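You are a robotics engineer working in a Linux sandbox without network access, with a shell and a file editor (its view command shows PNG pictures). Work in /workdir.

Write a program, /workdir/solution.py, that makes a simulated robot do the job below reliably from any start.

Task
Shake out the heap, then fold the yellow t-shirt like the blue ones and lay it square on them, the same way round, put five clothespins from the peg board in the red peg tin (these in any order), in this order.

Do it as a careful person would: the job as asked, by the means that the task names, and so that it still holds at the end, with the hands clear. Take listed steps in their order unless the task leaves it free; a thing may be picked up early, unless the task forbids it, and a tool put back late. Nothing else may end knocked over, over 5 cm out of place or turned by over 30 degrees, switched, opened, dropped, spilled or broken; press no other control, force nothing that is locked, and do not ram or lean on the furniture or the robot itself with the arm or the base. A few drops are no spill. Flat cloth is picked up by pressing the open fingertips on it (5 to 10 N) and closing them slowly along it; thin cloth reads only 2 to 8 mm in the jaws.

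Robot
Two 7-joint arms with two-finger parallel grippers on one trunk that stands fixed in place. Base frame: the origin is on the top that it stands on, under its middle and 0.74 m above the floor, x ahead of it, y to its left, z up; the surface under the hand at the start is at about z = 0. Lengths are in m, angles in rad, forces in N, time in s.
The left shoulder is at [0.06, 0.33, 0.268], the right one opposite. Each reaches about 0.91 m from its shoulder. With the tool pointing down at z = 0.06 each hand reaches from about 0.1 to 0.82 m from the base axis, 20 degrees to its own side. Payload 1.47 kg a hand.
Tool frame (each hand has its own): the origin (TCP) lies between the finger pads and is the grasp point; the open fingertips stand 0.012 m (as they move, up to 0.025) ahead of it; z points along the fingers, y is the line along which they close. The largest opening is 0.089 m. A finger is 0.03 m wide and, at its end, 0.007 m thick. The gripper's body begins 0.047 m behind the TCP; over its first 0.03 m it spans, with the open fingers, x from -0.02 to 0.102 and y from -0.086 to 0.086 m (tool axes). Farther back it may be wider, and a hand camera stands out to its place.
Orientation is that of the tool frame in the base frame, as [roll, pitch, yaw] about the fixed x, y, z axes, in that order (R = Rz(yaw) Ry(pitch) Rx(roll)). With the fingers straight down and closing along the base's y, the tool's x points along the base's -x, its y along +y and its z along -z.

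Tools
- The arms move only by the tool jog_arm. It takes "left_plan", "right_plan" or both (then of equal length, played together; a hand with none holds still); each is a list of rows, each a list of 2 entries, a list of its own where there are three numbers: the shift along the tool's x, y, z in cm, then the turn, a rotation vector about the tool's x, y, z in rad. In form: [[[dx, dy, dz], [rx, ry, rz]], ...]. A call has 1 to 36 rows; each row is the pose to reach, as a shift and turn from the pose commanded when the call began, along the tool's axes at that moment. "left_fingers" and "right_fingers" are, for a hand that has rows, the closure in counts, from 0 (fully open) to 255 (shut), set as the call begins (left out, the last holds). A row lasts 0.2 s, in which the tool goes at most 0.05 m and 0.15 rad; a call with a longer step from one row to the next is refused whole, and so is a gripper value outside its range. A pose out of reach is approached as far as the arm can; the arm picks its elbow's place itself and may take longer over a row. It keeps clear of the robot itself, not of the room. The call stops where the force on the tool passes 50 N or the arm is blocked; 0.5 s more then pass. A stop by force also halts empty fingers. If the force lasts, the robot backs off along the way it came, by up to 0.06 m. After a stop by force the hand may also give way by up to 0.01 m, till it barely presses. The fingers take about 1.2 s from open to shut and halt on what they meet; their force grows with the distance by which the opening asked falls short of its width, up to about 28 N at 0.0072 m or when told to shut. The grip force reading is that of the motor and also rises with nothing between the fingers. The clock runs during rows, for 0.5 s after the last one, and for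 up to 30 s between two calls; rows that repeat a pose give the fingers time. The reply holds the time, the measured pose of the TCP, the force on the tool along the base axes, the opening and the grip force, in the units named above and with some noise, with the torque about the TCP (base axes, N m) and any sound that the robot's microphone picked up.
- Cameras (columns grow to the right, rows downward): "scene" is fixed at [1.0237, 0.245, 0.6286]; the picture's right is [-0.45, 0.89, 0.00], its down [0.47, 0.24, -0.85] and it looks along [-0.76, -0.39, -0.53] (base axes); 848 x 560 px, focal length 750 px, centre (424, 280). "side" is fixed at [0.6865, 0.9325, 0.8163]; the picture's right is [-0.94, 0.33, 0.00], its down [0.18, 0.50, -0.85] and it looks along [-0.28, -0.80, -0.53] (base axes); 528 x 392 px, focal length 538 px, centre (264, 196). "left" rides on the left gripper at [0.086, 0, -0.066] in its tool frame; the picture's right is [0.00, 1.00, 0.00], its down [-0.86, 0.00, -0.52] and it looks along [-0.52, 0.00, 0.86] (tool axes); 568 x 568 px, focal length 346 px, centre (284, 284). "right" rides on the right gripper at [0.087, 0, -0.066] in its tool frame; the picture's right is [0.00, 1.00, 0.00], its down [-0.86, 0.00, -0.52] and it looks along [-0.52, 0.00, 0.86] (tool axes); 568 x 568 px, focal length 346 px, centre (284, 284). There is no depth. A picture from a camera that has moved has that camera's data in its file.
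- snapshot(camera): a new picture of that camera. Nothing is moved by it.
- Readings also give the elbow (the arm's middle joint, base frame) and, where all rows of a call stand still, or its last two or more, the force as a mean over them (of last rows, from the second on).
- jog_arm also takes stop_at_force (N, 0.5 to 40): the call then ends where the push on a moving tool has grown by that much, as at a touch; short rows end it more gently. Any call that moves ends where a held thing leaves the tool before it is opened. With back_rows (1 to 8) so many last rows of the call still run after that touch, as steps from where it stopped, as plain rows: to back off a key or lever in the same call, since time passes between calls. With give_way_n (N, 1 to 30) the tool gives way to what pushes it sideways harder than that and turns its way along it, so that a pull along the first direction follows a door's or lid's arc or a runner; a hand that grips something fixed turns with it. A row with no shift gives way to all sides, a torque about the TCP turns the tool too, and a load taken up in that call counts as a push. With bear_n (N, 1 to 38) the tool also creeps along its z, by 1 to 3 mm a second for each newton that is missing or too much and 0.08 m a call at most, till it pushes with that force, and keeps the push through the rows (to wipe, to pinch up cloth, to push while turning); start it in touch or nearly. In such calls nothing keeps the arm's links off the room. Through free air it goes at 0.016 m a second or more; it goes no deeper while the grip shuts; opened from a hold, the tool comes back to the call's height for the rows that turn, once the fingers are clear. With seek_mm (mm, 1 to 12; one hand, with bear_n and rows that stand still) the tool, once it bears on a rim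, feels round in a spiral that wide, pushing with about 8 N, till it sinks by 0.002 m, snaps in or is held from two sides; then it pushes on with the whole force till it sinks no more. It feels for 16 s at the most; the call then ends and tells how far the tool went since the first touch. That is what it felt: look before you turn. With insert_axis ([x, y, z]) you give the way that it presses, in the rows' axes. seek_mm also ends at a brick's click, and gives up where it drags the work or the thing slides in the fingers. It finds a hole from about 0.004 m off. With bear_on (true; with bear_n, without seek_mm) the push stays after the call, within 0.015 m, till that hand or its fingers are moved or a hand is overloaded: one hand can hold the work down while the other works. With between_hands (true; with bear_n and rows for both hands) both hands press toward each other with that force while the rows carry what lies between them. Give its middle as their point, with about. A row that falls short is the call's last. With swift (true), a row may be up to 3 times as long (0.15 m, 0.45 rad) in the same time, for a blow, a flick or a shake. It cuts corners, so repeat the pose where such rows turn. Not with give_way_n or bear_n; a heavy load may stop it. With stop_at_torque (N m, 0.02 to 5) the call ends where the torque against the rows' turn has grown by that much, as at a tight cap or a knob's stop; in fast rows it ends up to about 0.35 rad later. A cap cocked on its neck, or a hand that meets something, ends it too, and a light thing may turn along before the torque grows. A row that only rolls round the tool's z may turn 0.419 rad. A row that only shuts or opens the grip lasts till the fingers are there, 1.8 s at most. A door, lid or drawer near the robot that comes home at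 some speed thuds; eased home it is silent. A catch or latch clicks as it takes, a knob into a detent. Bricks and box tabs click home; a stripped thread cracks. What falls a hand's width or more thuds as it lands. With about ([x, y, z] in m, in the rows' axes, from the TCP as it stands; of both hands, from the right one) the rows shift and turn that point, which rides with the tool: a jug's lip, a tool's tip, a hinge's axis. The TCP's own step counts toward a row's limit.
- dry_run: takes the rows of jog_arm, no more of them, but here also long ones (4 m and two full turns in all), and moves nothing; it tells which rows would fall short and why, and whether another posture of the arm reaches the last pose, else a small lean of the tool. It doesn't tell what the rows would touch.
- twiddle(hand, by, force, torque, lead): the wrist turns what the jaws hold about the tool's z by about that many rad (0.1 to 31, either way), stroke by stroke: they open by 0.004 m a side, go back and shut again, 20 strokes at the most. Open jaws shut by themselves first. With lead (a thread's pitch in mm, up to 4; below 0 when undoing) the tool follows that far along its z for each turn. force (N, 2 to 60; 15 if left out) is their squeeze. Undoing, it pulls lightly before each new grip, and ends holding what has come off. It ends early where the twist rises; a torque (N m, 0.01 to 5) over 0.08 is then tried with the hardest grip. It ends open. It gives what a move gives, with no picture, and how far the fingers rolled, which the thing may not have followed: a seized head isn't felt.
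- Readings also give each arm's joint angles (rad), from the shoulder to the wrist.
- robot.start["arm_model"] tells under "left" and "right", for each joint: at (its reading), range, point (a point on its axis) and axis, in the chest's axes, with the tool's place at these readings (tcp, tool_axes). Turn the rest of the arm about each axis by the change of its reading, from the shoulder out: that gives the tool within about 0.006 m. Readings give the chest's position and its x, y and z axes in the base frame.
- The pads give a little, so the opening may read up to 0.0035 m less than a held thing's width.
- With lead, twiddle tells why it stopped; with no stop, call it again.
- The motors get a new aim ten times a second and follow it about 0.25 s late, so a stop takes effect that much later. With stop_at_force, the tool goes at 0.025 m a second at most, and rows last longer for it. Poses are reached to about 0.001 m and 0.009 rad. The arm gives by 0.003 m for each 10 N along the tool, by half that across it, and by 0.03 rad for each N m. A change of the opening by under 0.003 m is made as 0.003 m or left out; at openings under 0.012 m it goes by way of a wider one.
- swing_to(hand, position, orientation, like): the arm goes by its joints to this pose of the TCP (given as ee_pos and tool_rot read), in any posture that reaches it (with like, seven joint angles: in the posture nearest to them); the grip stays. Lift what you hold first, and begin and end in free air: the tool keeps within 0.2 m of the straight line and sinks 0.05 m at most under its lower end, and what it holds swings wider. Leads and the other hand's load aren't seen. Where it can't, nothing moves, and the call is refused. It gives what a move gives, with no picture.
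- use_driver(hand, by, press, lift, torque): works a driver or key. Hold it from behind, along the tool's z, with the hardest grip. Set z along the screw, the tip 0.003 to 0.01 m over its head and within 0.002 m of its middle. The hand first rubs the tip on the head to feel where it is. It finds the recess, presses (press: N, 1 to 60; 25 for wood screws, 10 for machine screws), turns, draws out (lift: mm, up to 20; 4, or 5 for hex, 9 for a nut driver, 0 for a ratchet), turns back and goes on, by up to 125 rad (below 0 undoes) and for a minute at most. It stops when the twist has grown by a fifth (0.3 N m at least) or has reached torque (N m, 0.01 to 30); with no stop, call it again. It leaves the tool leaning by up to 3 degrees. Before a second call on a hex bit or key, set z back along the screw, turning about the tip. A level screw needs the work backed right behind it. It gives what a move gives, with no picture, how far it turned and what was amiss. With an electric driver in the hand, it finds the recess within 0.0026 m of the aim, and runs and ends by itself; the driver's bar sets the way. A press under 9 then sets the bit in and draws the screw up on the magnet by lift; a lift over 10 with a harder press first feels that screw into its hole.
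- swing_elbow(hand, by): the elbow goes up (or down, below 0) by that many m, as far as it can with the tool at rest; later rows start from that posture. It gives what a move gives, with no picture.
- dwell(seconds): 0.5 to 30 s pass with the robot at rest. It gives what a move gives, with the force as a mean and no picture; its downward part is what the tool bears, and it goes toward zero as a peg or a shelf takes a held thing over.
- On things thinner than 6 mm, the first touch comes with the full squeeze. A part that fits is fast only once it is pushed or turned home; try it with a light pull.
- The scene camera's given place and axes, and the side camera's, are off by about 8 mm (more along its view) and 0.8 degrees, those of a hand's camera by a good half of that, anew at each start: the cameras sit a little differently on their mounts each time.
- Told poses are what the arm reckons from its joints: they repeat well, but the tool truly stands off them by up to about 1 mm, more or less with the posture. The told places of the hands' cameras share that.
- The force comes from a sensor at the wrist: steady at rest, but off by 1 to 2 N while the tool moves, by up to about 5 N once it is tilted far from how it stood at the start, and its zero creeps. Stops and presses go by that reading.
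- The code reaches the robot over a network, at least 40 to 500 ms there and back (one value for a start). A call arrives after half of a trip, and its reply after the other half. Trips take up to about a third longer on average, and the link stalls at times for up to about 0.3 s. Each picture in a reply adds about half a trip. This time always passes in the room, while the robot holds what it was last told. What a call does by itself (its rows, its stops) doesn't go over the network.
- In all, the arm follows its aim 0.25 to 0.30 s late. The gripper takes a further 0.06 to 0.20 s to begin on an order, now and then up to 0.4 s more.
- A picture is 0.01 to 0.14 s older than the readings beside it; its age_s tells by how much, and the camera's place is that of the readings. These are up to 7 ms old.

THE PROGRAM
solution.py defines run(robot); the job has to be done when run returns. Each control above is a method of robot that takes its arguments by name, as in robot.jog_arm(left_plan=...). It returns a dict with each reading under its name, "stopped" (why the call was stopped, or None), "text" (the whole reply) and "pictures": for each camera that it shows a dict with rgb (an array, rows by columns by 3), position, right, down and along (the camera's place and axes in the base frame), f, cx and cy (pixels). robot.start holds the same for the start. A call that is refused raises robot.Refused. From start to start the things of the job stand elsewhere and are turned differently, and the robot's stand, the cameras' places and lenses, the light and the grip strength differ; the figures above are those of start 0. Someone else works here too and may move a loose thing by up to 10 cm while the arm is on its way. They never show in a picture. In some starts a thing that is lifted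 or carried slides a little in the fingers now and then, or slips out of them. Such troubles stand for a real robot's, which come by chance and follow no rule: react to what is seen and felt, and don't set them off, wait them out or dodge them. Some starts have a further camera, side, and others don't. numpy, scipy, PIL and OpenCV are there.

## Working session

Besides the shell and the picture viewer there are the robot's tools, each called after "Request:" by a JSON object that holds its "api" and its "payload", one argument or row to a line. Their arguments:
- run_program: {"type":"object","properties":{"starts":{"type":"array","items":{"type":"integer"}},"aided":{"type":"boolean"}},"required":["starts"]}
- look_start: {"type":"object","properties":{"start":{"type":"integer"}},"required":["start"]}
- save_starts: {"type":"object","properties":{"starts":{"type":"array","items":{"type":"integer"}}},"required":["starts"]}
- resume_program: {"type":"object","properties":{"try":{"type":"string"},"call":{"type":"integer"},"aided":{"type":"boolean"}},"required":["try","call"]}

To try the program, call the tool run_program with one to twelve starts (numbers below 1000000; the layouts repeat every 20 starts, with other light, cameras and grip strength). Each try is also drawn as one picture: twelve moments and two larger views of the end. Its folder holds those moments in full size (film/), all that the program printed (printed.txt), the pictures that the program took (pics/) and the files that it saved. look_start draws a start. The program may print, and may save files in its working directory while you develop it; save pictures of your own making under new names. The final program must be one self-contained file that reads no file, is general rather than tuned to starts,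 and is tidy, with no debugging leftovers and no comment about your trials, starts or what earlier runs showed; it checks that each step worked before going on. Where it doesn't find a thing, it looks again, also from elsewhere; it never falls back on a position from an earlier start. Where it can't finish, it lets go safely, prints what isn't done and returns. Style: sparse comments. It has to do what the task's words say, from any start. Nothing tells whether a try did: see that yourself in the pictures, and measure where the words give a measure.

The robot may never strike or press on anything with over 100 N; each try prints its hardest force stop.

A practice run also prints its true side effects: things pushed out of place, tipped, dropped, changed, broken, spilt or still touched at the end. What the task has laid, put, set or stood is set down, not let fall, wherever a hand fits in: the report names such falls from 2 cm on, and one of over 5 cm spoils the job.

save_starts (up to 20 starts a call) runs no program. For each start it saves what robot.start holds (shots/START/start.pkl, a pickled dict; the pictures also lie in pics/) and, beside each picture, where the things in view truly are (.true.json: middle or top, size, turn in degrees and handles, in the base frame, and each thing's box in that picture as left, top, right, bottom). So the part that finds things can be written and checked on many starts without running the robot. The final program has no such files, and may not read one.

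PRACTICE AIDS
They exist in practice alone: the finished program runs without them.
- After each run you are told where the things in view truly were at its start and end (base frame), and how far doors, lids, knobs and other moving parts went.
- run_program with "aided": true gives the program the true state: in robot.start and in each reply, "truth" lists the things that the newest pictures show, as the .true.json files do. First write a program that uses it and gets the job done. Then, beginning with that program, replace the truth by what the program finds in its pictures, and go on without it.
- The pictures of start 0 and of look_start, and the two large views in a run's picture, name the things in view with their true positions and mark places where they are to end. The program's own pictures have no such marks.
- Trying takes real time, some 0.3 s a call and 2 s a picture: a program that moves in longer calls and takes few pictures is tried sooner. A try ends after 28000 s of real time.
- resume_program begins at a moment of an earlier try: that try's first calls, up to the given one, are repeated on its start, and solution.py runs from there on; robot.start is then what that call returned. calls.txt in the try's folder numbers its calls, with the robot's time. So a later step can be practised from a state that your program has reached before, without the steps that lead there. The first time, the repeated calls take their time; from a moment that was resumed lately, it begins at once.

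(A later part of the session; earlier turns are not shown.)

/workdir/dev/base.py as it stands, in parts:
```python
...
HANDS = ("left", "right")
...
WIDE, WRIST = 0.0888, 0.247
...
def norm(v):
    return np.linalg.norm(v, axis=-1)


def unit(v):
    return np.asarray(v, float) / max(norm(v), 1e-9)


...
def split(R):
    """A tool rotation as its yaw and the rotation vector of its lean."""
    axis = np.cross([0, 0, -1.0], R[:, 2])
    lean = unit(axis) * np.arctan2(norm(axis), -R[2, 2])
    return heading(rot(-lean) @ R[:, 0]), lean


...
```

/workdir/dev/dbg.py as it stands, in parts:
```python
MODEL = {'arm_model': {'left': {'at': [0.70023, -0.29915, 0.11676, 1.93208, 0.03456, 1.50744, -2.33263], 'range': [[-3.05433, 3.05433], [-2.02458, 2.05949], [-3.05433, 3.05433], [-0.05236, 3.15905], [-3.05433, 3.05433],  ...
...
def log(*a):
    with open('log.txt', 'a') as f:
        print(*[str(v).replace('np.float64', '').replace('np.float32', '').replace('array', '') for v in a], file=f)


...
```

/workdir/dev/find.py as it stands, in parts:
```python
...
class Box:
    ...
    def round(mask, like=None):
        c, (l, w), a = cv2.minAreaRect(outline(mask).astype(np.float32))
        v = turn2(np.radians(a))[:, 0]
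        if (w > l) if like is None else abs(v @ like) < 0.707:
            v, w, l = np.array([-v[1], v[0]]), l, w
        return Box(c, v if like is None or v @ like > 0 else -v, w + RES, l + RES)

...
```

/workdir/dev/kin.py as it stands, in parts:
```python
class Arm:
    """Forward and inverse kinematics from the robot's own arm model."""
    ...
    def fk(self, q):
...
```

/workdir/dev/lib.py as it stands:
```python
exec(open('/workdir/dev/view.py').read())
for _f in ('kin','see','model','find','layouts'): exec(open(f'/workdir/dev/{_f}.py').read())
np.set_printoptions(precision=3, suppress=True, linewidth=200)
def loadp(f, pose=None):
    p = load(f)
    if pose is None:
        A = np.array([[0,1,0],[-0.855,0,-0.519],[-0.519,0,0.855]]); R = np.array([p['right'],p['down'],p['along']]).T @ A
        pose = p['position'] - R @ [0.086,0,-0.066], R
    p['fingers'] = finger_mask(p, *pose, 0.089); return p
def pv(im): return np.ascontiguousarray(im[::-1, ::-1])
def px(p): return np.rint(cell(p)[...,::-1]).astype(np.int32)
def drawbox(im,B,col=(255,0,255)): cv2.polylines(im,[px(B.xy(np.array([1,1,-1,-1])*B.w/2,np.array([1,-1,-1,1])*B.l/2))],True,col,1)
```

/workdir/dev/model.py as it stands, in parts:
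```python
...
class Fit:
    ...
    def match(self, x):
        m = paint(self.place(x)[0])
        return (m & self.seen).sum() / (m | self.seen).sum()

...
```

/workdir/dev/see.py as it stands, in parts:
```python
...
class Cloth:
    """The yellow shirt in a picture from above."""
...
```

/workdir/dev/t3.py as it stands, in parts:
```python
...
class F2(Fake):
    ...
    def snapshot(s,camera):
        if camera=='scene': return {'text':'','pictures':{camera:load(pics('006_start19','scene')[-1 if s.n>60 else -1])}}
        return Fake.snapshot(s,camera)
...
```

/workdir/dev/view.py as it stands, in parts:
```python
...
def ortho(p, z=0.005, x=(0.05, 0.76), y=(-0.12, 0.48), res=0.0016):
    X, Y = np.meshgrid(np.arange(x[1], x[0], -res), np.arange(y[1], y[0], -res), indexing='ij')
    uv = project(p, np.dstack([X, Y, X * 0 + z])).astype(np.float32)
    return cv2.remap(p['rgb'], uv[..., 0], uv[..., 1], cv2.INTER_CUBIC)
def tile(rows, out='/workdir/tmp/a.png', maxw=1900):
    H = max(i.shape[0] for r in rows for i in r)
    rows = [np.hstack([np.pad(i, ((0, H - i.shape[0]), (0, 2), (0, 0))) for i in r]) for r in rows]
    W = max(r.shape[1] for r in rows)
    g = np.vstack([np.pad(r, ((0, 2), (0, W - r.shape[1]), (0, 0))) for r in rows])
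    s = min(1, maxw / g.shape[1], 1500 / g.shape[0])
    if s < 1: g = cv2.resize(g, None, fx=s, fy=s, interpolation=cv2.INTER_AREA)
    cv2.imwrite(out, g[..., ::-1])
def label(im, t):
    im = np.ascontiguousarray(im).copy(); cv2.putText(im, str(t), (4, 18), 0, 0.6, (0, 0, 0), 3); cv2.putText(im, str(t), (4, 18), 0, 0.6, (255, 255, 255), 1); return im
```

View /workdir/tmp/a.png

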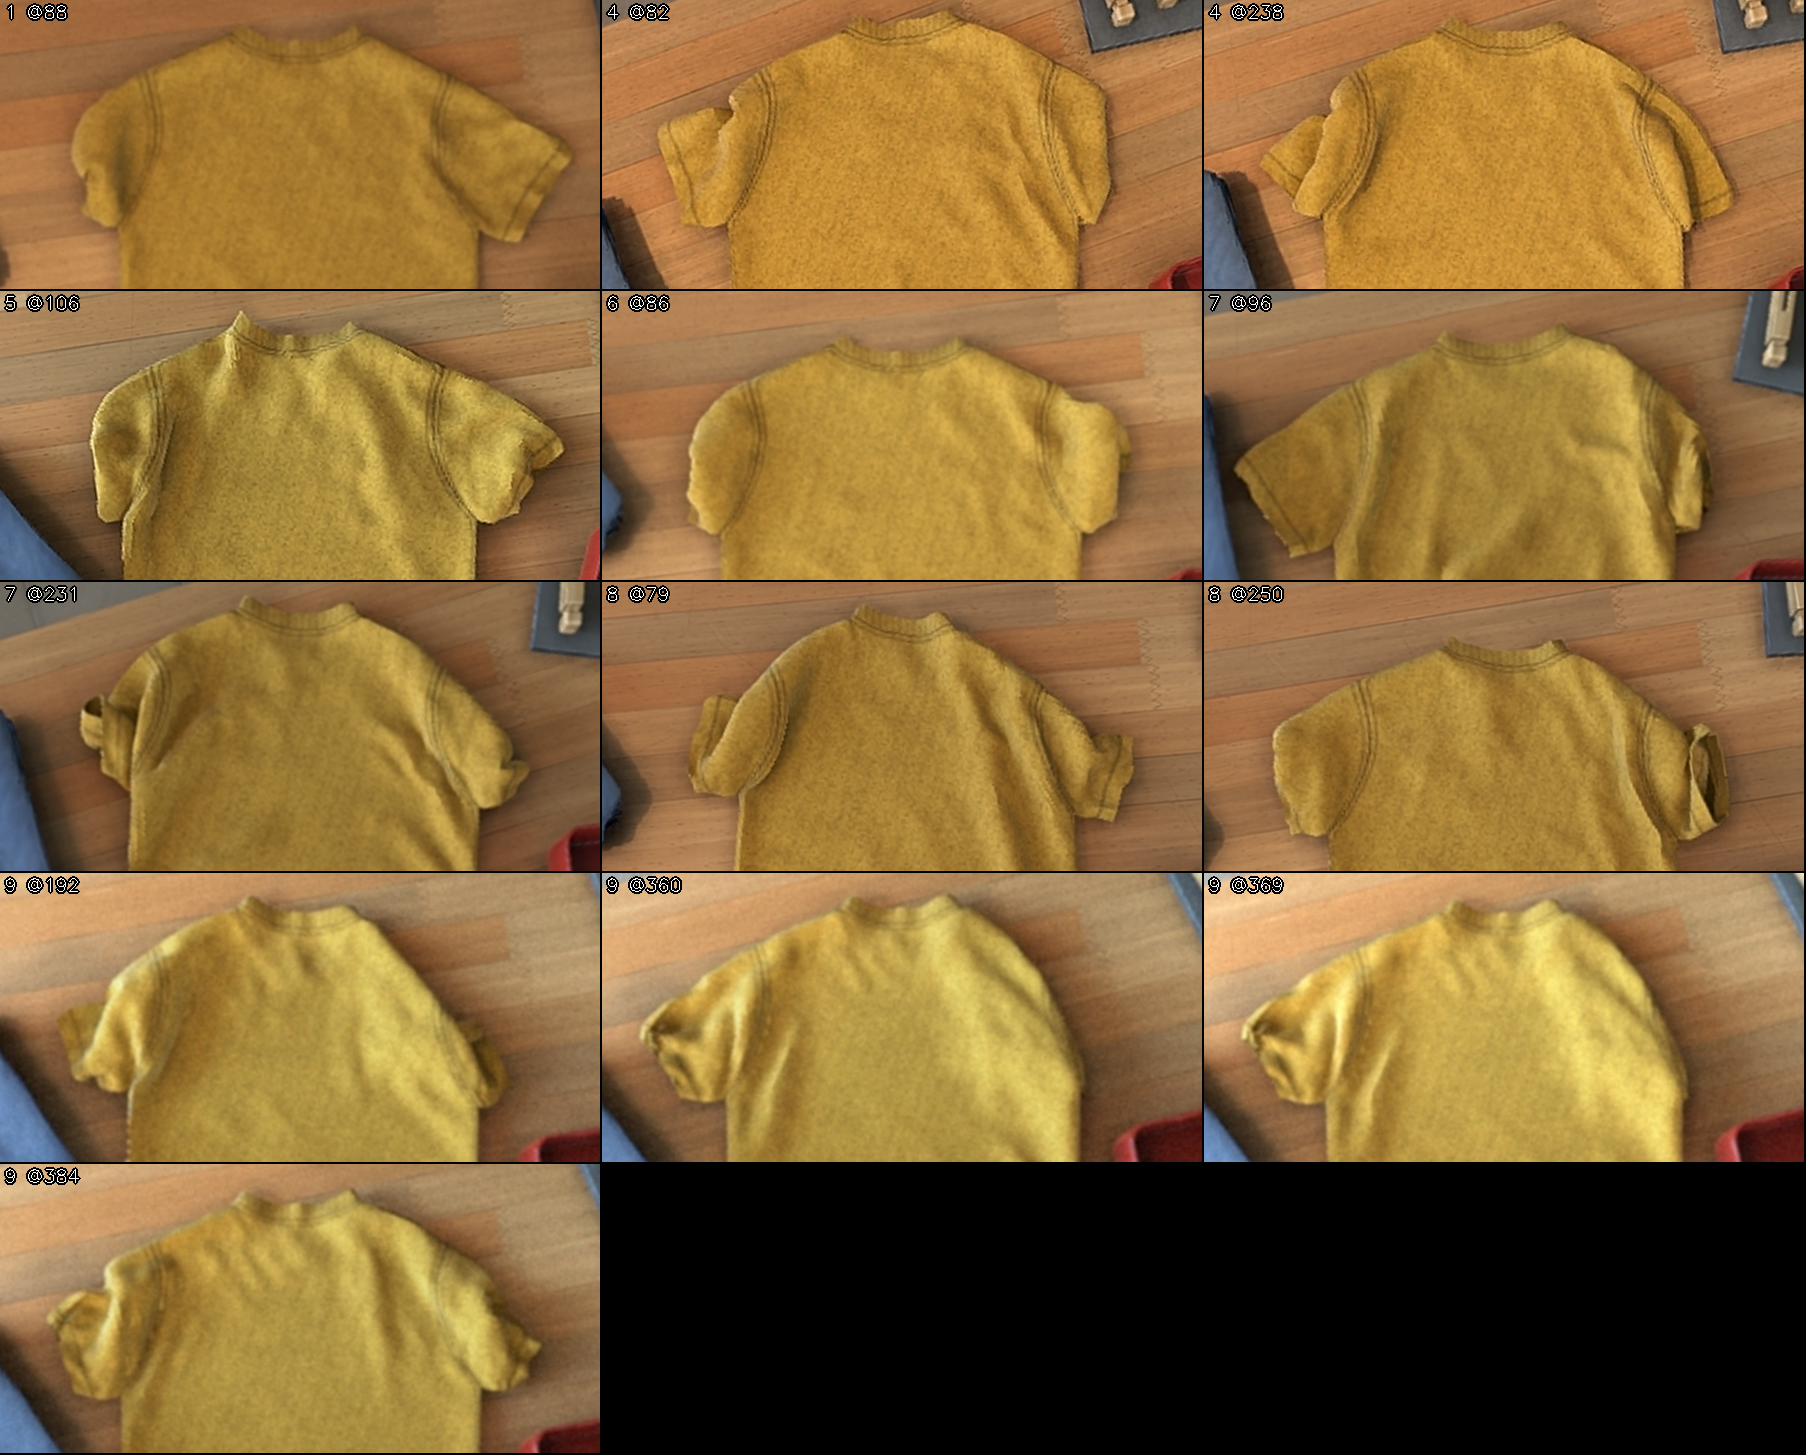

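```bash
cd /workdir/runs; awk '/^\[6[4-9]\]|^\[7[0-3]\]/{p=1} /^\[74\]/{p=0} p' 023_start2/log.txt | cut -c1-230; echo ======; awk '/^\[10[3-9]\]/{p=1} /^\[110\]/{p=0} p' 023_start0/log.txt | cut -c1-260; echo =====;  awk '/^\[36[0-7]\]/{p=1} /^\[368\]/{p=0} p' 023_start9/log.txt | cut -c1-260
```

```text
[64] jog_arm real=798 t=140.1 left_plan=3 right_plan=3
      l p=[0.4485, 0.319, 0.5643] o=0.0035 F=[0.0, -4.6, -0.3] q=[0.26, -0.012, -0.23, 1.031, 0.002, 2.072, -1.543] ez=0.5619
      r p=[0.4433, 0.0152, 0.5668] o=0.004 F=[0.1, 4.8, -0.4] q=[-0.155, 0.25, 1.203, 0.977, -0.325, 1.719, -0.681] ez=0.5469
stretched 0.302 4.8 slack -0.1 from 0.273
[65] jog_arm real=805 t=141.2 left_plan=1 right_plan=1
      l p=[0.448, 0.311, 0.5645] o=0.0035 F=[0.5, -0.7, -0.6] q=[0.272, -0.014, -0.218, 1.033, -0.005, 2.07, -1.517] ez=0.5622
      r p=[0.445, 0.0228, 0.567] o=0.004 F=[0.3, 1.2, -0.1] q=[-0.07, 0.291, 1.18, 0.927, -0.38, 1.744, -0.653] ez=0.5429
[66] jog_arm real=837 t=144.5 swift=True left_plan=8 right_plan=8
      l p=[0.4485, 0.3111, 0.5647] o=0.0035 F=[0.1, -0.6, -0.3] q=[0.265, -0.012, -0.213, 1.03, -0.003, 2.072, -1.518] ez=0.5622
      r p=[0.4445, 0.0231, 0.567] o=0.004 F=[0.1, 1.1, -0.1] q=[-0.073, 0.274, 1.155, 0.939, -0.349, 1.73, -0.667] ez=0.544
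site [0.39 0.24] 1.57 clear 0.049 score 0.0
[67] jog_arm real=880 t=149.3 swift=True left_plan=15 right_plan=15
      l p=[0.254, 0.2375, 0.0422] o=0.0035 F=[0.7, -0.4, -0.1] q=[0.038, -0.353, 0.475, 2.958, 0.255, 0.717, 0.265] ez=0.559
      r p=[0.5284, 0.2346, 0.0434] o=0.004 F=[-0.4, 0.0, -0.1] q=[0.487, 1.255, 0.894, 0.922, -0.934, 1.141, -1.93] ez=0.3279
[68] jog_arm real=900 t=151.9 left_plan=1 left_fingers=180 right_plan=1 right_fingers=180
      l p=[0.2541, 0.2376, 0.0421] o=0.0256 F=[0.1, -0.5, 0.0] q=[0.038, -0.353, 0.475, 2.958, 0.255, 0.717, 0.265] ez=0.559
      r p=[0.527, 0.2351, 0.0416] o=0.0259 F=[0.1, 0.0, 0.2] q=[0.487, 1.255, 0.892, 0.927, -0.935, 1.138, -1.927] ez=0.3279
[69] jog_arm real=918 t=154.7 left_plan=4 right_plan=4
      l p=[0.2538, 0.2743, 0.0804] o=0.0256 F=[0.0, -0.4, -0.5] q=[-0.003, -0.574, 0.363, 2.971, 0.208, 0.925, 0.147] ez=0.541
      r p=[0.526, 0.2692, 0.0789] o=0.0259 F=[0.1, -0.1, 0.0] q=[0.883, 1.361, 0.171, 0.337, -0.178, 1.299, -2.199] ez=0.2781
[70] jog_arm real=921 t=156.8 swift=True left_plan=11 left_fingers=0 right_plan=11 right_fingers=0
      l p=[0.2606, 0.2634, 0.1704] o=0.0888 F=[0.3, -0.3, -0.6] q=[0.03, -0.852, 0.311, 2.843, 0.188, 1.244, 0.159] ez=0.4991
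      r p=[0.5105, 0.2489, 0.131] o=0.0888 F=[0.1, -0.1, 0.2] q=[0.925, 1.494, 0.176, -0.072, -0.183, 1.578, -2.229] ez=0.2392
      right hand out of reach, approached as far as the arm can: row 2 (row 2: joint 4 at its end (1 is at the shoulder); short by 0.07 m and 0.332 rad)
MISHAP a move fell short
[71] jog_arm real=923 t=158.0 left_plan=1 right_plan=1
      l p=[0.2606, 0.2634, 0.1703] o=0.0888 F=[0.2, -0.1, -0.7] q=[0.03, -0.852, 0.311, 2.843, 0.188, 1.244, 0.159] ez=0.4991
      r p=[0.5098, 0.2476, 0.1363] o=0.0888 F=[0.2, 0.1, 0.2] q=[0.925, 1.491, 0.176, -0.08, -0.183, 1.588, -2.231] ez=0.2399
      right hand out of reach, approached as far as the arm can: row 1 (row 1: joint 4 at its end (1 is at the shoulder); short by 0.03 m and 0.0 rad)
[72] jog_arm real=924 t=159.4 swift=True left_plan=11 left_fingers=0 right_plan=11 right_fingers=0
      l p=[0.2657, 0.2541, 0.207] o=0.0888 F=[0.1, 0.2, -0.5] q=[0.045, -0.927, 0.302, 2.78, 0.187, 1.312, 0.176] ez=0.4841
      r p=[0.5093, 0.246, 0.1371] o=0.0888 F=[0.1, 0.1, 0.1] q=[0.923, 1.482, 0.178, -0.07, -0.182, 1.595, -2.218] ez=0.243
      right hand out of reach, approached as far as the arm can: row 2 (row 2: joint 4 at its end (1 is at the shoulder); short by 0.067 m and 0.314 rad)
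MISHAP a move fell short
[73] jog_arm real=926 t=160.7 left_plan=1 right_plan=1
      l p=[0.2659, 0.2541, 0.2069] o=0.0888 F=[0.1, 0.1, -0.4] q=[0.044, -0.922, 0.302, 2.779, 0.187, 1.314, 0.176] ez=0.4851
      r p=[0.5082, 0.2457, 0.14] o=0.0888 F=[0.2, 0.1, 0.0] q=[0.925, 1.48, 0.178, -0.077, -0.182, 1.604, -2.218] ez=0.2428
      right hand out of reach, approached as far as the arm can: row 1 (row 1: joint 4 at its end (1 is at the shoulder); short by 0.027 m and 0.0 rad)
======
[103] jog_arm real=1403 t=226.1 swift=True left_plan=8
      l p=[0.537, 0.2022, 0.6717] o=0.004 F=[0.8, 0.3, -1.0] q=[-0.405, -0.094, 0.579, 1.082, 0.099, 1.447, 2.283] ez=0.5639
[104] jog_arm real=1450 t=231.6 swift=True left_plan=19
      l p=[0.191, 0.1098, 0.0448] o=0.004 F=[0.5, 0.3, 0.3] q=[0.075, -0.552, 1.152, 2.901, 0.82, 0.723, 2.534] ez=0.5289
[105] jog_arm real=1468 t=233.9 left_plan=1 left_fingers=180
      l p=[0.1906, 0.1108, 0.0448] o=0.026 F=[0.2, 0.0, 0.2] q=[0.079, -0.555, 1.148, 2.904, 0.822, 0.723, 2.532] ez=0.5281
[106] jog_arm real=1478 t=235.7 left_plan=4
      l p=[0.1585, 0.0932, 0.0831] o=0.026 F=[0.0, -0.1, 0.2] q=[0.269, -0.75, 1.03, 2.871, 0.805, 0.955, 2.651] ez=0.501
[107] jog_arm real=1482 t=237.6 swift=True left_plan=14 left_fingers=0 right_plan=14 right_fingers=0
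      l p=[0.2009, 0.1168, 0.2311] o=0.0887 F=[0.3, -0.3, 0.0] q=[-0.674, -1.906, 0.735, 2.566, 0.988, 2.15, 3.058] ez=0.2079
      r p=[0.2793, -0.2993, 0.2997] o=0.0887 F=[0.1, -0.5, 0.0] q=[0.042, -0.923, 0.061, 2.543, 0.047, 1.518, -0.126] ez=0.487
      left hand out of reach, approached as far as the arm can: row 5 (row 5: the arm would meet the robot's body; short by 0.023 m and 0.244 rad)
MISHAP a move fell short
[108] jog_arm real=1483 t=238.8 left_plan=1 right_plan=1
      l p=[0.2009, 0.1169, 0.2311] o=0.0887 F=[0.2, 0.0, 0.1] q=[-0.675, -1.902, 0.737, 2.564, 0.988, 2.152, 3.056] ez=0.2092
      r p=[0.2792, -0.2991, 0.2997] o=0.0887 F=[0.0, -0.7, -0.1] q=[0.042, -0.923, 0.061, 2.543, 0.047, 1.518, -0.126] ez=0.487
[109] jog_arm real=1486 t=240.1 swift=True left_plan=11 left_fingers=0 right_plan=11 right_fingers=0
      l p=[0.2009, 0.1169, 0.231] o=0.0887 F=[0.1, 0.0, 0.1] q=[-0.675, -1.902, 0.737, 2.564, 0.988, 2.152, 3.056] ez=0.2092
      r p=[0.2792, -0.2991, 0.2997] o=0.0887 F=[0.1, -0.5, 0.1] q=[0.042, -0.923, 0.061, 2.543, 0.047, 1.518, -0.126] ez=0.487
      left hand out of reach, approached as far as the arm can: row 2 (row 2: the arm would meet the robot's body; short by 0.033 m and 0.349 rad)
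MISHAP a move fell short
=====
[360] snapshot real=4043 t=None camera=left
flatfit 0.901
STATE None flat True score 0.9 area 0.136 hem (([0.232, 0.04 ]), ([0.306, 0.344])) corners [([0.632, 0.334]), None, ([0.306, 0.344]), ([0.23 , 0.044])] len 0.497 up False 
   TRUE c=[0.484, 0.143, 0.006] own=[[0.238, 0.042, 0.018], [0.31, 0.342, 0.016], [0.631, 0.338, 0.011], [0.503, -0.001, 0.001]] neck=[0.678, 0.086, 0.005] top=0.031 corners=[[0.638, 0.328, 0.009], [0.303, 0.341, 0.009], [0.233, 0.04, 0.009], [0.639, 0.011, 0.
ready sleeves 0.163 length 0.439 width 0.315 reach 0.648
pinch [('left', ([0.307, 0.325]), (-1.81), 0, (0.13)), ('right', ([0.242, 0.056]), (1.33), 0, (-0.09))]
[361] jog_arm real=4048 t=697.3 swift=True left_plan=9 left_fingers=125 right_plan=9 right_fingers=125
      l p=[0.3075, 0.3245, 0.0816] o=0.0453 F=[0.1, -0.9, -0.1] q=[0.382, -0.567, -0.49, 2.978, -0.314, 0.716, -1.609] ez=0.5401
      r p=[0.2423, 0.0555, 0.0816] o=0.0456 F=[0.0, 0.3, 0.2] q=[0.51, 0.126, 0.618, 2.388, -0.122, 0.66, -0.115] ez=0.5529
[362] jog_arm real=4051 t=698.4 left_plan=2 right_plan=2
      l p=[0.3092, 0.3272, 0.0335] o=0.0453 F=[-0.1, -0.8, 0.2] q=[0.574, -0.325, -0.792, 2.969, -0.089, 0.49, -1.911] ez=0.558
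      r p=[0.2427, 0.0563, 0.0313] o=0.0456 F=[0.2, 0.1, 0.1] q=[0.557, 0.278, 0.548, 2.396, -0.29, 0.531, 0.009] ez=0.5381
[363] jog_arm real=4057 t=699.7 bear_n=7.028801007191307 left_plan=3 right_plan=3
      l p=[0.3093, 0.3257, 0.0271] o=0.0456 F=[-0.1, 0.0, 3.5] q=[0.609, -0.291, -0.813, 2.978, -0.058, 0.447, -1.932] ez=0.559
      r p=[0.2432, 0.0563, 0.0253] o=0.0459 F=[0.0, -1.1, 6.0] q=[0.572, 0.295, 0.531, 2.396, -0.321, 0.511, 0.033] ez=0.535
[364] jog_arm real=4063 t=701.0 bear_n=7.028801007191307 left_plan=3 right_plan=3
      l p=[0.3103, 0.3254, 0.0261] o=0.0459 F=[-0.1, -1.8, 7.4] q=[0.62, -0.286, -0.819, 2.978, -0.047, 0.436, -1.939] ez=0.559
      r p=[0.2446, 0.0562, 0.0246] o=0.0465 F=[0.3, -1.8, 7.3] q=[0.574, 0.297, 0.527, 2.396, -0.326, 0.51, 0.038] ez=0.535
[365] jog_arm real=4068 t=702.2 bear_n=7.028801007191307 left_plan=4 left_fingers=255 right_plan=4 right_fingers=255 STOP:stopped in row 3 (left hand): the force on the tool passed its limit at 50 N (the readings are from after the stop); the commanded pose is
      l p=[0.3213, 0.3229, 0.0287] o=0.0059 F=[0.8, -1.2, 4.6] q=[0.67, -0.251, -0.829, 2.934, -0.003, 0.457, -1.943] ez=0.561
      r p=[0.2543, 0.0553, 0.0269] o=0.0133 F=[0.6, -0.3, 5.4] q=[0.555, 0.295, 0.525, 2.389, -0.319, 0.511, 0.01] ez=0.5351
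      stops so far: 1, the hardest at 50 N | stopped in row 3 (left hand): the force on the tool passed its limit at 50 N (the readings are from after the stop); the commanded pose is now the measured one
MISHAP stopped in row 3 (left hand): the force on the tool passed its limit at 50 N (the readings are from after the stop); the commanded pose is now the measured one
[366] jog_arm real=4077 t=704.1 left_plan=1 left_fingers=168 right_plan=1 right_fingers=168
      l p=[0.3201, 0.3232, 0.0279] o=0.0304 F=[-0.6, -0.3, 3.6] q=[0.668, -0.255, -0.836, 2.939, 0.0, 0.45, -1.951] ez=0.5601
      r p=[0.2537, 0.0559, 0.0275] o=0.0301 F=[-0.4, 0.4, 0.7] q=[0.559, 0.293, 0.524, 2.391, -0.323, 0.508, 0.016] ez=0.535
      stops so far: 1, the hardest at 50 N
[367] jog_arm real=4082 t=705.4 left_plan=3 right_plan=3
      l p=[0.3199, 0.3235, 0.1584] o=0.0301 F=[0.4, -1.0, 0.1] q=[0.429, -0.717, -0.548, 2.793, -0.178, 1.044, -1.709] ez=0.5178
      r p=[0.2537, 0.0532, 0.1575] o=0.0301 F=[-0.1, 0.3, 0.0] q=[0.461, -0.059, 0.639, 2.313, 0.04, 0.869, -0.258] ez=0.5629
      stops so far: 1, the hardest at 50 N
```

```bash
cd /workdir/dev; cat > qd.py <<'EOF'
exec(open('/workdir/dev/lib.py').read())
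import re
exec(open('/workdir/dev/dbg.py').read().split('\n')[0])
A={h[0]:Arm(MODEL,h) for h in HANDS}
D=[]
for f in glob.glob('/workdir/runs/0[12][0-9]_start*/log.txt'):
    for l in open(f):
        m=re.match(r'\s+([lr]) p=.* q=(\[.*\]) ez',l)
        if m:
            q=np.array(eval(m.group(2))); a=A[m.group(1)]
            if 1.1<q[3]<2.8: continue
            p,R,_,_=a.fk(q); w=p-WRIST*R[:,2]-a.pts[0]
            D.append((q[3],norm(w-0.076*unit(w-(w@R[:,2])*R[:,2])),q[2],m.group(1)=='l'))
D=np.array(D)
for lo,hi in ((-1,0.3),(0.3,0.5),(0.5,0.6),(0.6,0.7),(0.7,0.8),(0.8,0.9),(0.9,1.0),(1.0,1.1),(2.8,2.85),(2.85,2.9),(2.9,2.93),(2.93,2.96),(2.96,2.975),(2.975,3.2)):
    s=D[(D[:,0]>=lo)&(D[:,0]<hi)]
    if len(s): print(lo,hi,len(s),np.percentile(s[:,1],[0,10,50,90,100]), s[:,0].max().round(3))
EOF
python3 qd.py
```

```text
-1 0.3 101 [0.63  0.631 0.631 0.633 0.648] 0.295
0.3 0.5 22 [0.648 0.648 0.648 0.648 0.649] 0.447
0.5 0.6 1 [0.647 0.647 0.647 0.647 0.647] 0.517
0.6 0.7 3 [0.641 0.641 0.641 0.641 0.642] 0.696
0.8 0.9 9 [0.622 0.623 0.624 0.63  0.631] 0.897
0.9 1.0 1406 [0.613 0.62  0.622 0.624 0.628] 0.998
1.0 1.1 1836 [0.602 0.613 0.618 0.62  0.62 ] 1.098
2.8 2.85 273 [0.194 0.217 0.229 0.237 0.24 ] 2.848
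2.85 2.9 352 [0.184 0.196 0.214 0.222 0.226] 2.899
2.9 2.93 401 [0.185 0.193 0.204 0.208 0.211] 2.929
2.93 2.96 412 [0.175 0.189 0.195 0.199 0.202] 2.958
2.96 2.975 167 [0.177 0.186 0.189 0.192 0.193] 2.974
2.975 3.2 129 [0.118 0.168 0.185 0.188 0.188] 3.112
```

```bash
cd /workdir/runs; awk '/^\[420\]/{p=1} /^\[427\]/{p=0} p' 023_start9/log.txt | cut -c1-200 | grep -v TRUE; grep -A3 "^\[97\]" 023_start0/log.txt | cut -c1-250; cd ../dev; cat > at.py <<'EOF'
# at.py run_start@call ...: plan views of the left picture taken at that call
exec(open('/workdir/dev/lib.py').read())
import re
ims=[]
for a in sys.argv[1:]:
    d,n=a.split('@'); d='/workdir/runs/'+d
    fs=sorted(glob.glob(d+'/pics/*_left.png')); k=0
    for l in open(d+'/log.txt'):
        m=re.match(r'\[(\d+)\] snapshot.*camera=left',l)
        if m:
            if int(m.group(1))>int(n): break
            k+=1
    p=loadp(fs[k]); m=Cloth(p).centre; r=float(os.environ.get('R',0.3))
    ims.append(label(ortho(p,0.004,x=(m[0]-r,m[0]+r),y=(m[1]-r,m[1]+r),res=2*r/int(os.environ.get('S',400))),a))
n=int(os.environ.get('N',4))
tile([ims[i:i+n] for i in range(0,len(ims),n)])
EOF
python3 at.py 023_start9@420 023_start9@440 023_start0@97 023_start7@96
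```

```text
[420] snapshot real=4441 t=None camera=left
side 1 True 0.11 0.398
strip [((-0.065), (0.1)), ((-0.071), (0.102)), ((-0.08), (0.1)), ((-0.083), (0.102)), ((-0.08), (0.102)), ((-0.08), (0.102)), ((-0.077), (0.1)), ((-0.078), (0.107)), ((-0.076), (0.106))] 
half 0.074 collar 0.347 hem -0.087 shoulders [(0.337), (0.334)]
[421] jog_arm real=4444 t=798.5 swift=True left_plan=6 right_plan=6
      l p=[0.6472, 0.2722, 0.2052] o=0.0887 F=[0.0, -0.5, -0.2] q=[-0.457, 0.524, 0.717, 1.534, -0.358, 1.22, 1.831] ez=0.5019
      r p=[0.5717, -0.0659, 0.2061] o=0.0887 F=[-0.1, 0.4, -0.1] q=[-0.021, 0.436, 0.609, 1.611, -0.265, 1.178, 2.58] ez=0.5149
      stops so far: 1, the hardest at 50 N
pinch [('left', ([0.675, 0.164]), (1.51), 0, (0.23)), ('right', ([0.642, 0.021]), (-1.93), 0, (0.26))]
[422] jog_arm real=4447 t=801.7 swift=True left_plan=5 left_fingers=125 right_plan=5 right_fingers=125
      l p=[0.6759, 0.1687, 0.0884] o=0.0456 F=[-0.1, -0.6, 0.0] q=[-0.295, 0.81, 0.67, 1.478, -0.326, 0.969, 1.894] ez=0.4403
      r p=[0.6397, 0.0168, 0.0878] o=0.0456 F=[-0.3, 0.2, -0.1] q=[0.103, 0.826, 0.557, 1.421, -0.356, 0.852, 2.621] ez=0.4342
      stops so far: 1, the hardest at 50 N
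[423] jog_arm real=4450 t=803.0 left_plan=2 right_plan=2
      l p=[0.6753, 0.1691, 0.0376] o=0.0456 F=[0.2, -0.7, 0.3] q=[-0.286, 0.894, 0.648, 1.497, -0.38, 0.88, 1.908] ez=0.4191
      r p=[0.6396, 0.0166, 0.0383] o=0.0456 F=[-0.1, 0.3, 0.0] q=[0.124, 0.901, 0.518, 1.435, -0.382, 0.761, 2.628] ez=0.414
      stops so far: 1, the hardest at 50 N
[424] jog_arm real=4456 t=804.3 bear_n=6.882784412687528 left_plan=3 right_plan=3
      l p=[0.6754, 0.1668, 0.0299] o=0.0459 F=[0.3, -0.4, 1.9] q=[-0.276, 0.908, 0.639, 1.494, -0.384, 0.867, 1.911] ez=0.4151
      r p=[0.6414, 0.0191, 0.0305] o=0.0459 F=[-0.4, 0.6, 3.0] q=[0.134, 0.922, 0.51, 1.421, -0.384, 0.752, 2.627] ez=0.409
      stops so far: 1, the hardest at 50 N
[425] jog_arm real=4462 t=805.6 bear_n=6.882784412687528 left_plan=3 right_plan=3
      l p=[0.6762, 0.1665, 0.0293] o=0.0465 F=[-0.9, 0.5, 6.1] q=[-0.272, 0.911, 0.635, 1.487, -0.386, 0.871, 1.911] ez=0.4141
      r p=[0.6417, 0.0197, 0.03] o=0.0459 F=[-1.2, -0.3, 6.4] q=[0.136, 0.925, 0.51, 1.414, -0.382, 0.754, 2.627] ez=0.4081
      stops so far: 1, the hardest at 50 N
[426] jog_arm real=4471 t=807.1 bear_n=6.882784412687528 left_plan=4 left_fingers=255 right_plan=4 right_fingers=255
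      l p=[0.6553, 0.1669, 0.0305] o=0.0037 F=[1.0, -0.6, 6.7] q=[-0.307, 0.845, 0.646, 1.613, -0.377, 0.808, 1.927] ez=0.4309
      r p=[0.6212, 0.0279, 0.0308] o=0.0 F=[-0.1, 0.9, 6.7] q=[0.147, 0.876, 0.506, 1.501, -0.382, 0.71, 2.665] ez=0.4203
      stops so far: 1, the hardest at 50 N
MISHAP the pinch caught no cloth
[97] snapshot real=1329 t=None camera=left
flatfit 0.807
STATE None flat True score 0.81 area 0.117 hem False corners [None, None, None, None] len 0.456 up False 
   TRUE c=[0.396, 0.183, 0.007] own=[[0.185, 0.121, 0.019], [0.259, 0.351, 0.038], [0.541, 0.313, 0.001], [0.394, 0.069, 0.001]] neck=[0.582, 0.108, 0.002] top=0.045 corners=[[0.544, 0.325, 0.009], [0.263, 0.364, 0.023], [0.167, 0.117, 0.005], [0.56,
```

View /workdir/tmp/a.png

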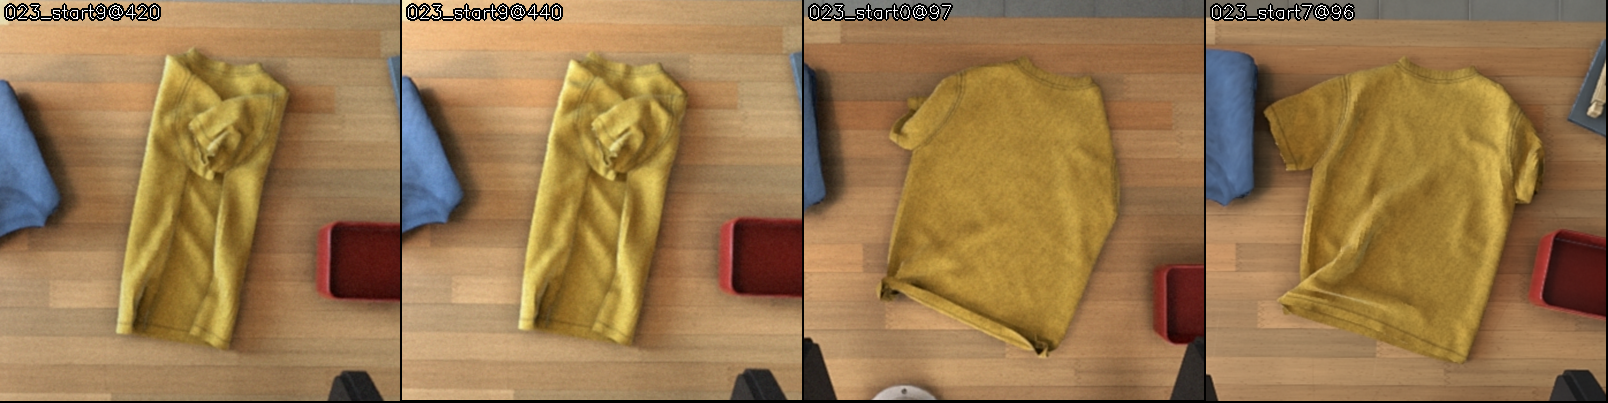

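```bash
cd /workdir/runs; python3 - <<'EOF'
import glob,re,numpy as np
for f in sorted(glob.glob('0[12][0-9]_start*/log.txt')):
    last=None
    for l in open(f):
        if l.startswith('STATE'): last=l
        if l.startswith('ready') and last:
            m=re.search(r'score ([\d.]+) area ([\d.]+) hem \(\(\[(.*?)\]\), \(\[(.*?)\]\)\)',last)
            if m:
                a,b=[np.array([float(x) for x in m.group(k).replace(',',' ').split()]) for k in (3,4)]
                print(f[:12],m.group(1),m.group(2),round(np.linalg.norm(a-b),3),l.strip()[6:])
EOF
```

```text
015_start10/ 0.85 0.125 0.308 sleeves 0.186 length 0.392 width 0.311 reach 0.667
015_start4/l 0.85 0.124 0.3 sleeves 0.219 length 0.386 width 0.309 reach 0.632
016_start1/l 0.94 0.141 0.317 sleeves 0.192 length 0.424 width 0.321 reach 0.673
017_start0/l 0.92 0.143 0.301 sleeves 0.217 length 0.448 width 0.315 reach 0.653
017_start10/ 0.92 0.142 0.319 sleeves 0.202 length 0.435 width 0.321 reach 0.682
017_start11/ 0.97 0.142 0.309 sleeves 0.24 length 0.417 width 0.316 reach 0.628
017_start12/ 0.92 0.139 0.314 sleeves 0.193 length 0.43 width 0.319 reach 0.666
017_start3/l 0.93 0.135 0.307 sleeves 0.197 length 0.421 width 0.313 reach 0.675
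017_start5/l 0.93 0.146 0.321 sleeves 0.2 length 0.436 width 0.322 reach 0.696
017_start6/l 0.92 0.135 0.309 sleeves 0.186 length 0.424 width 0.316 reach 0.673
017_start9/l 0.88 0.132 0.301 sleeves 0.184 length 0.439 width 0.316 reach 0.65
017_start9/l 0.95 0.143 0.315 sleeves 0.226 length 0.425 width 0.319 reach 0.676
023_start1/l 0.95 0.144 0.309 sleeves 0.202 length 0.436 width 0.316 reach 0.669
023_start4/l 0.9 0.14 0.285 sleeves 0.187 length 0.447 width 0.305 reach 0.631
023_start4/l 0.91 0.141 0.324 sleeves 0.204 length 0.442 width 0.323 reach 0.645
023_start5/l 0.94 0.141 0.305 sleeves 0.186 length 0.431 width 0.318 reach 0.708
023_start6/l 0.92 0.135 0.301 sleeves 0.19 length 0.417 width 0.319 reach 0.68
023_start7/l 0.89 0.132 0.277 sleeves 0.187 length 0.426 width 0.291 reach 0.674
023_start7/l 0.89 0.136 0.306 sleeves 0.198 length 0.443 width 0.311 reach 0.674
023_start8/l 0.88 0.131 0.307 sleeves 0.193 length 0.435 width 0.31 reach 0.672
023_start8/l 0.9 0.13 0.294 sleeves 0.2 length 0.406 width 0.312 reach 0.654
023_start9/l 0.88 0.132 0.315 sleeves 0.188 length 0.434 width 0.311 reach 0.661
023_start9/l 0.9 0.136 0.313 sleeves 0.163 length 0.439 width 0.315 reach 0.648
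023_start9/l 0.9 0.135 0.309 sleeves 0.163 length 0.434 width 0.318 reach 0.645
023_start9/l 0.94 0.142 0.313 sleeves 0.217 length 0.435 width 0.32 reach 0.662
```

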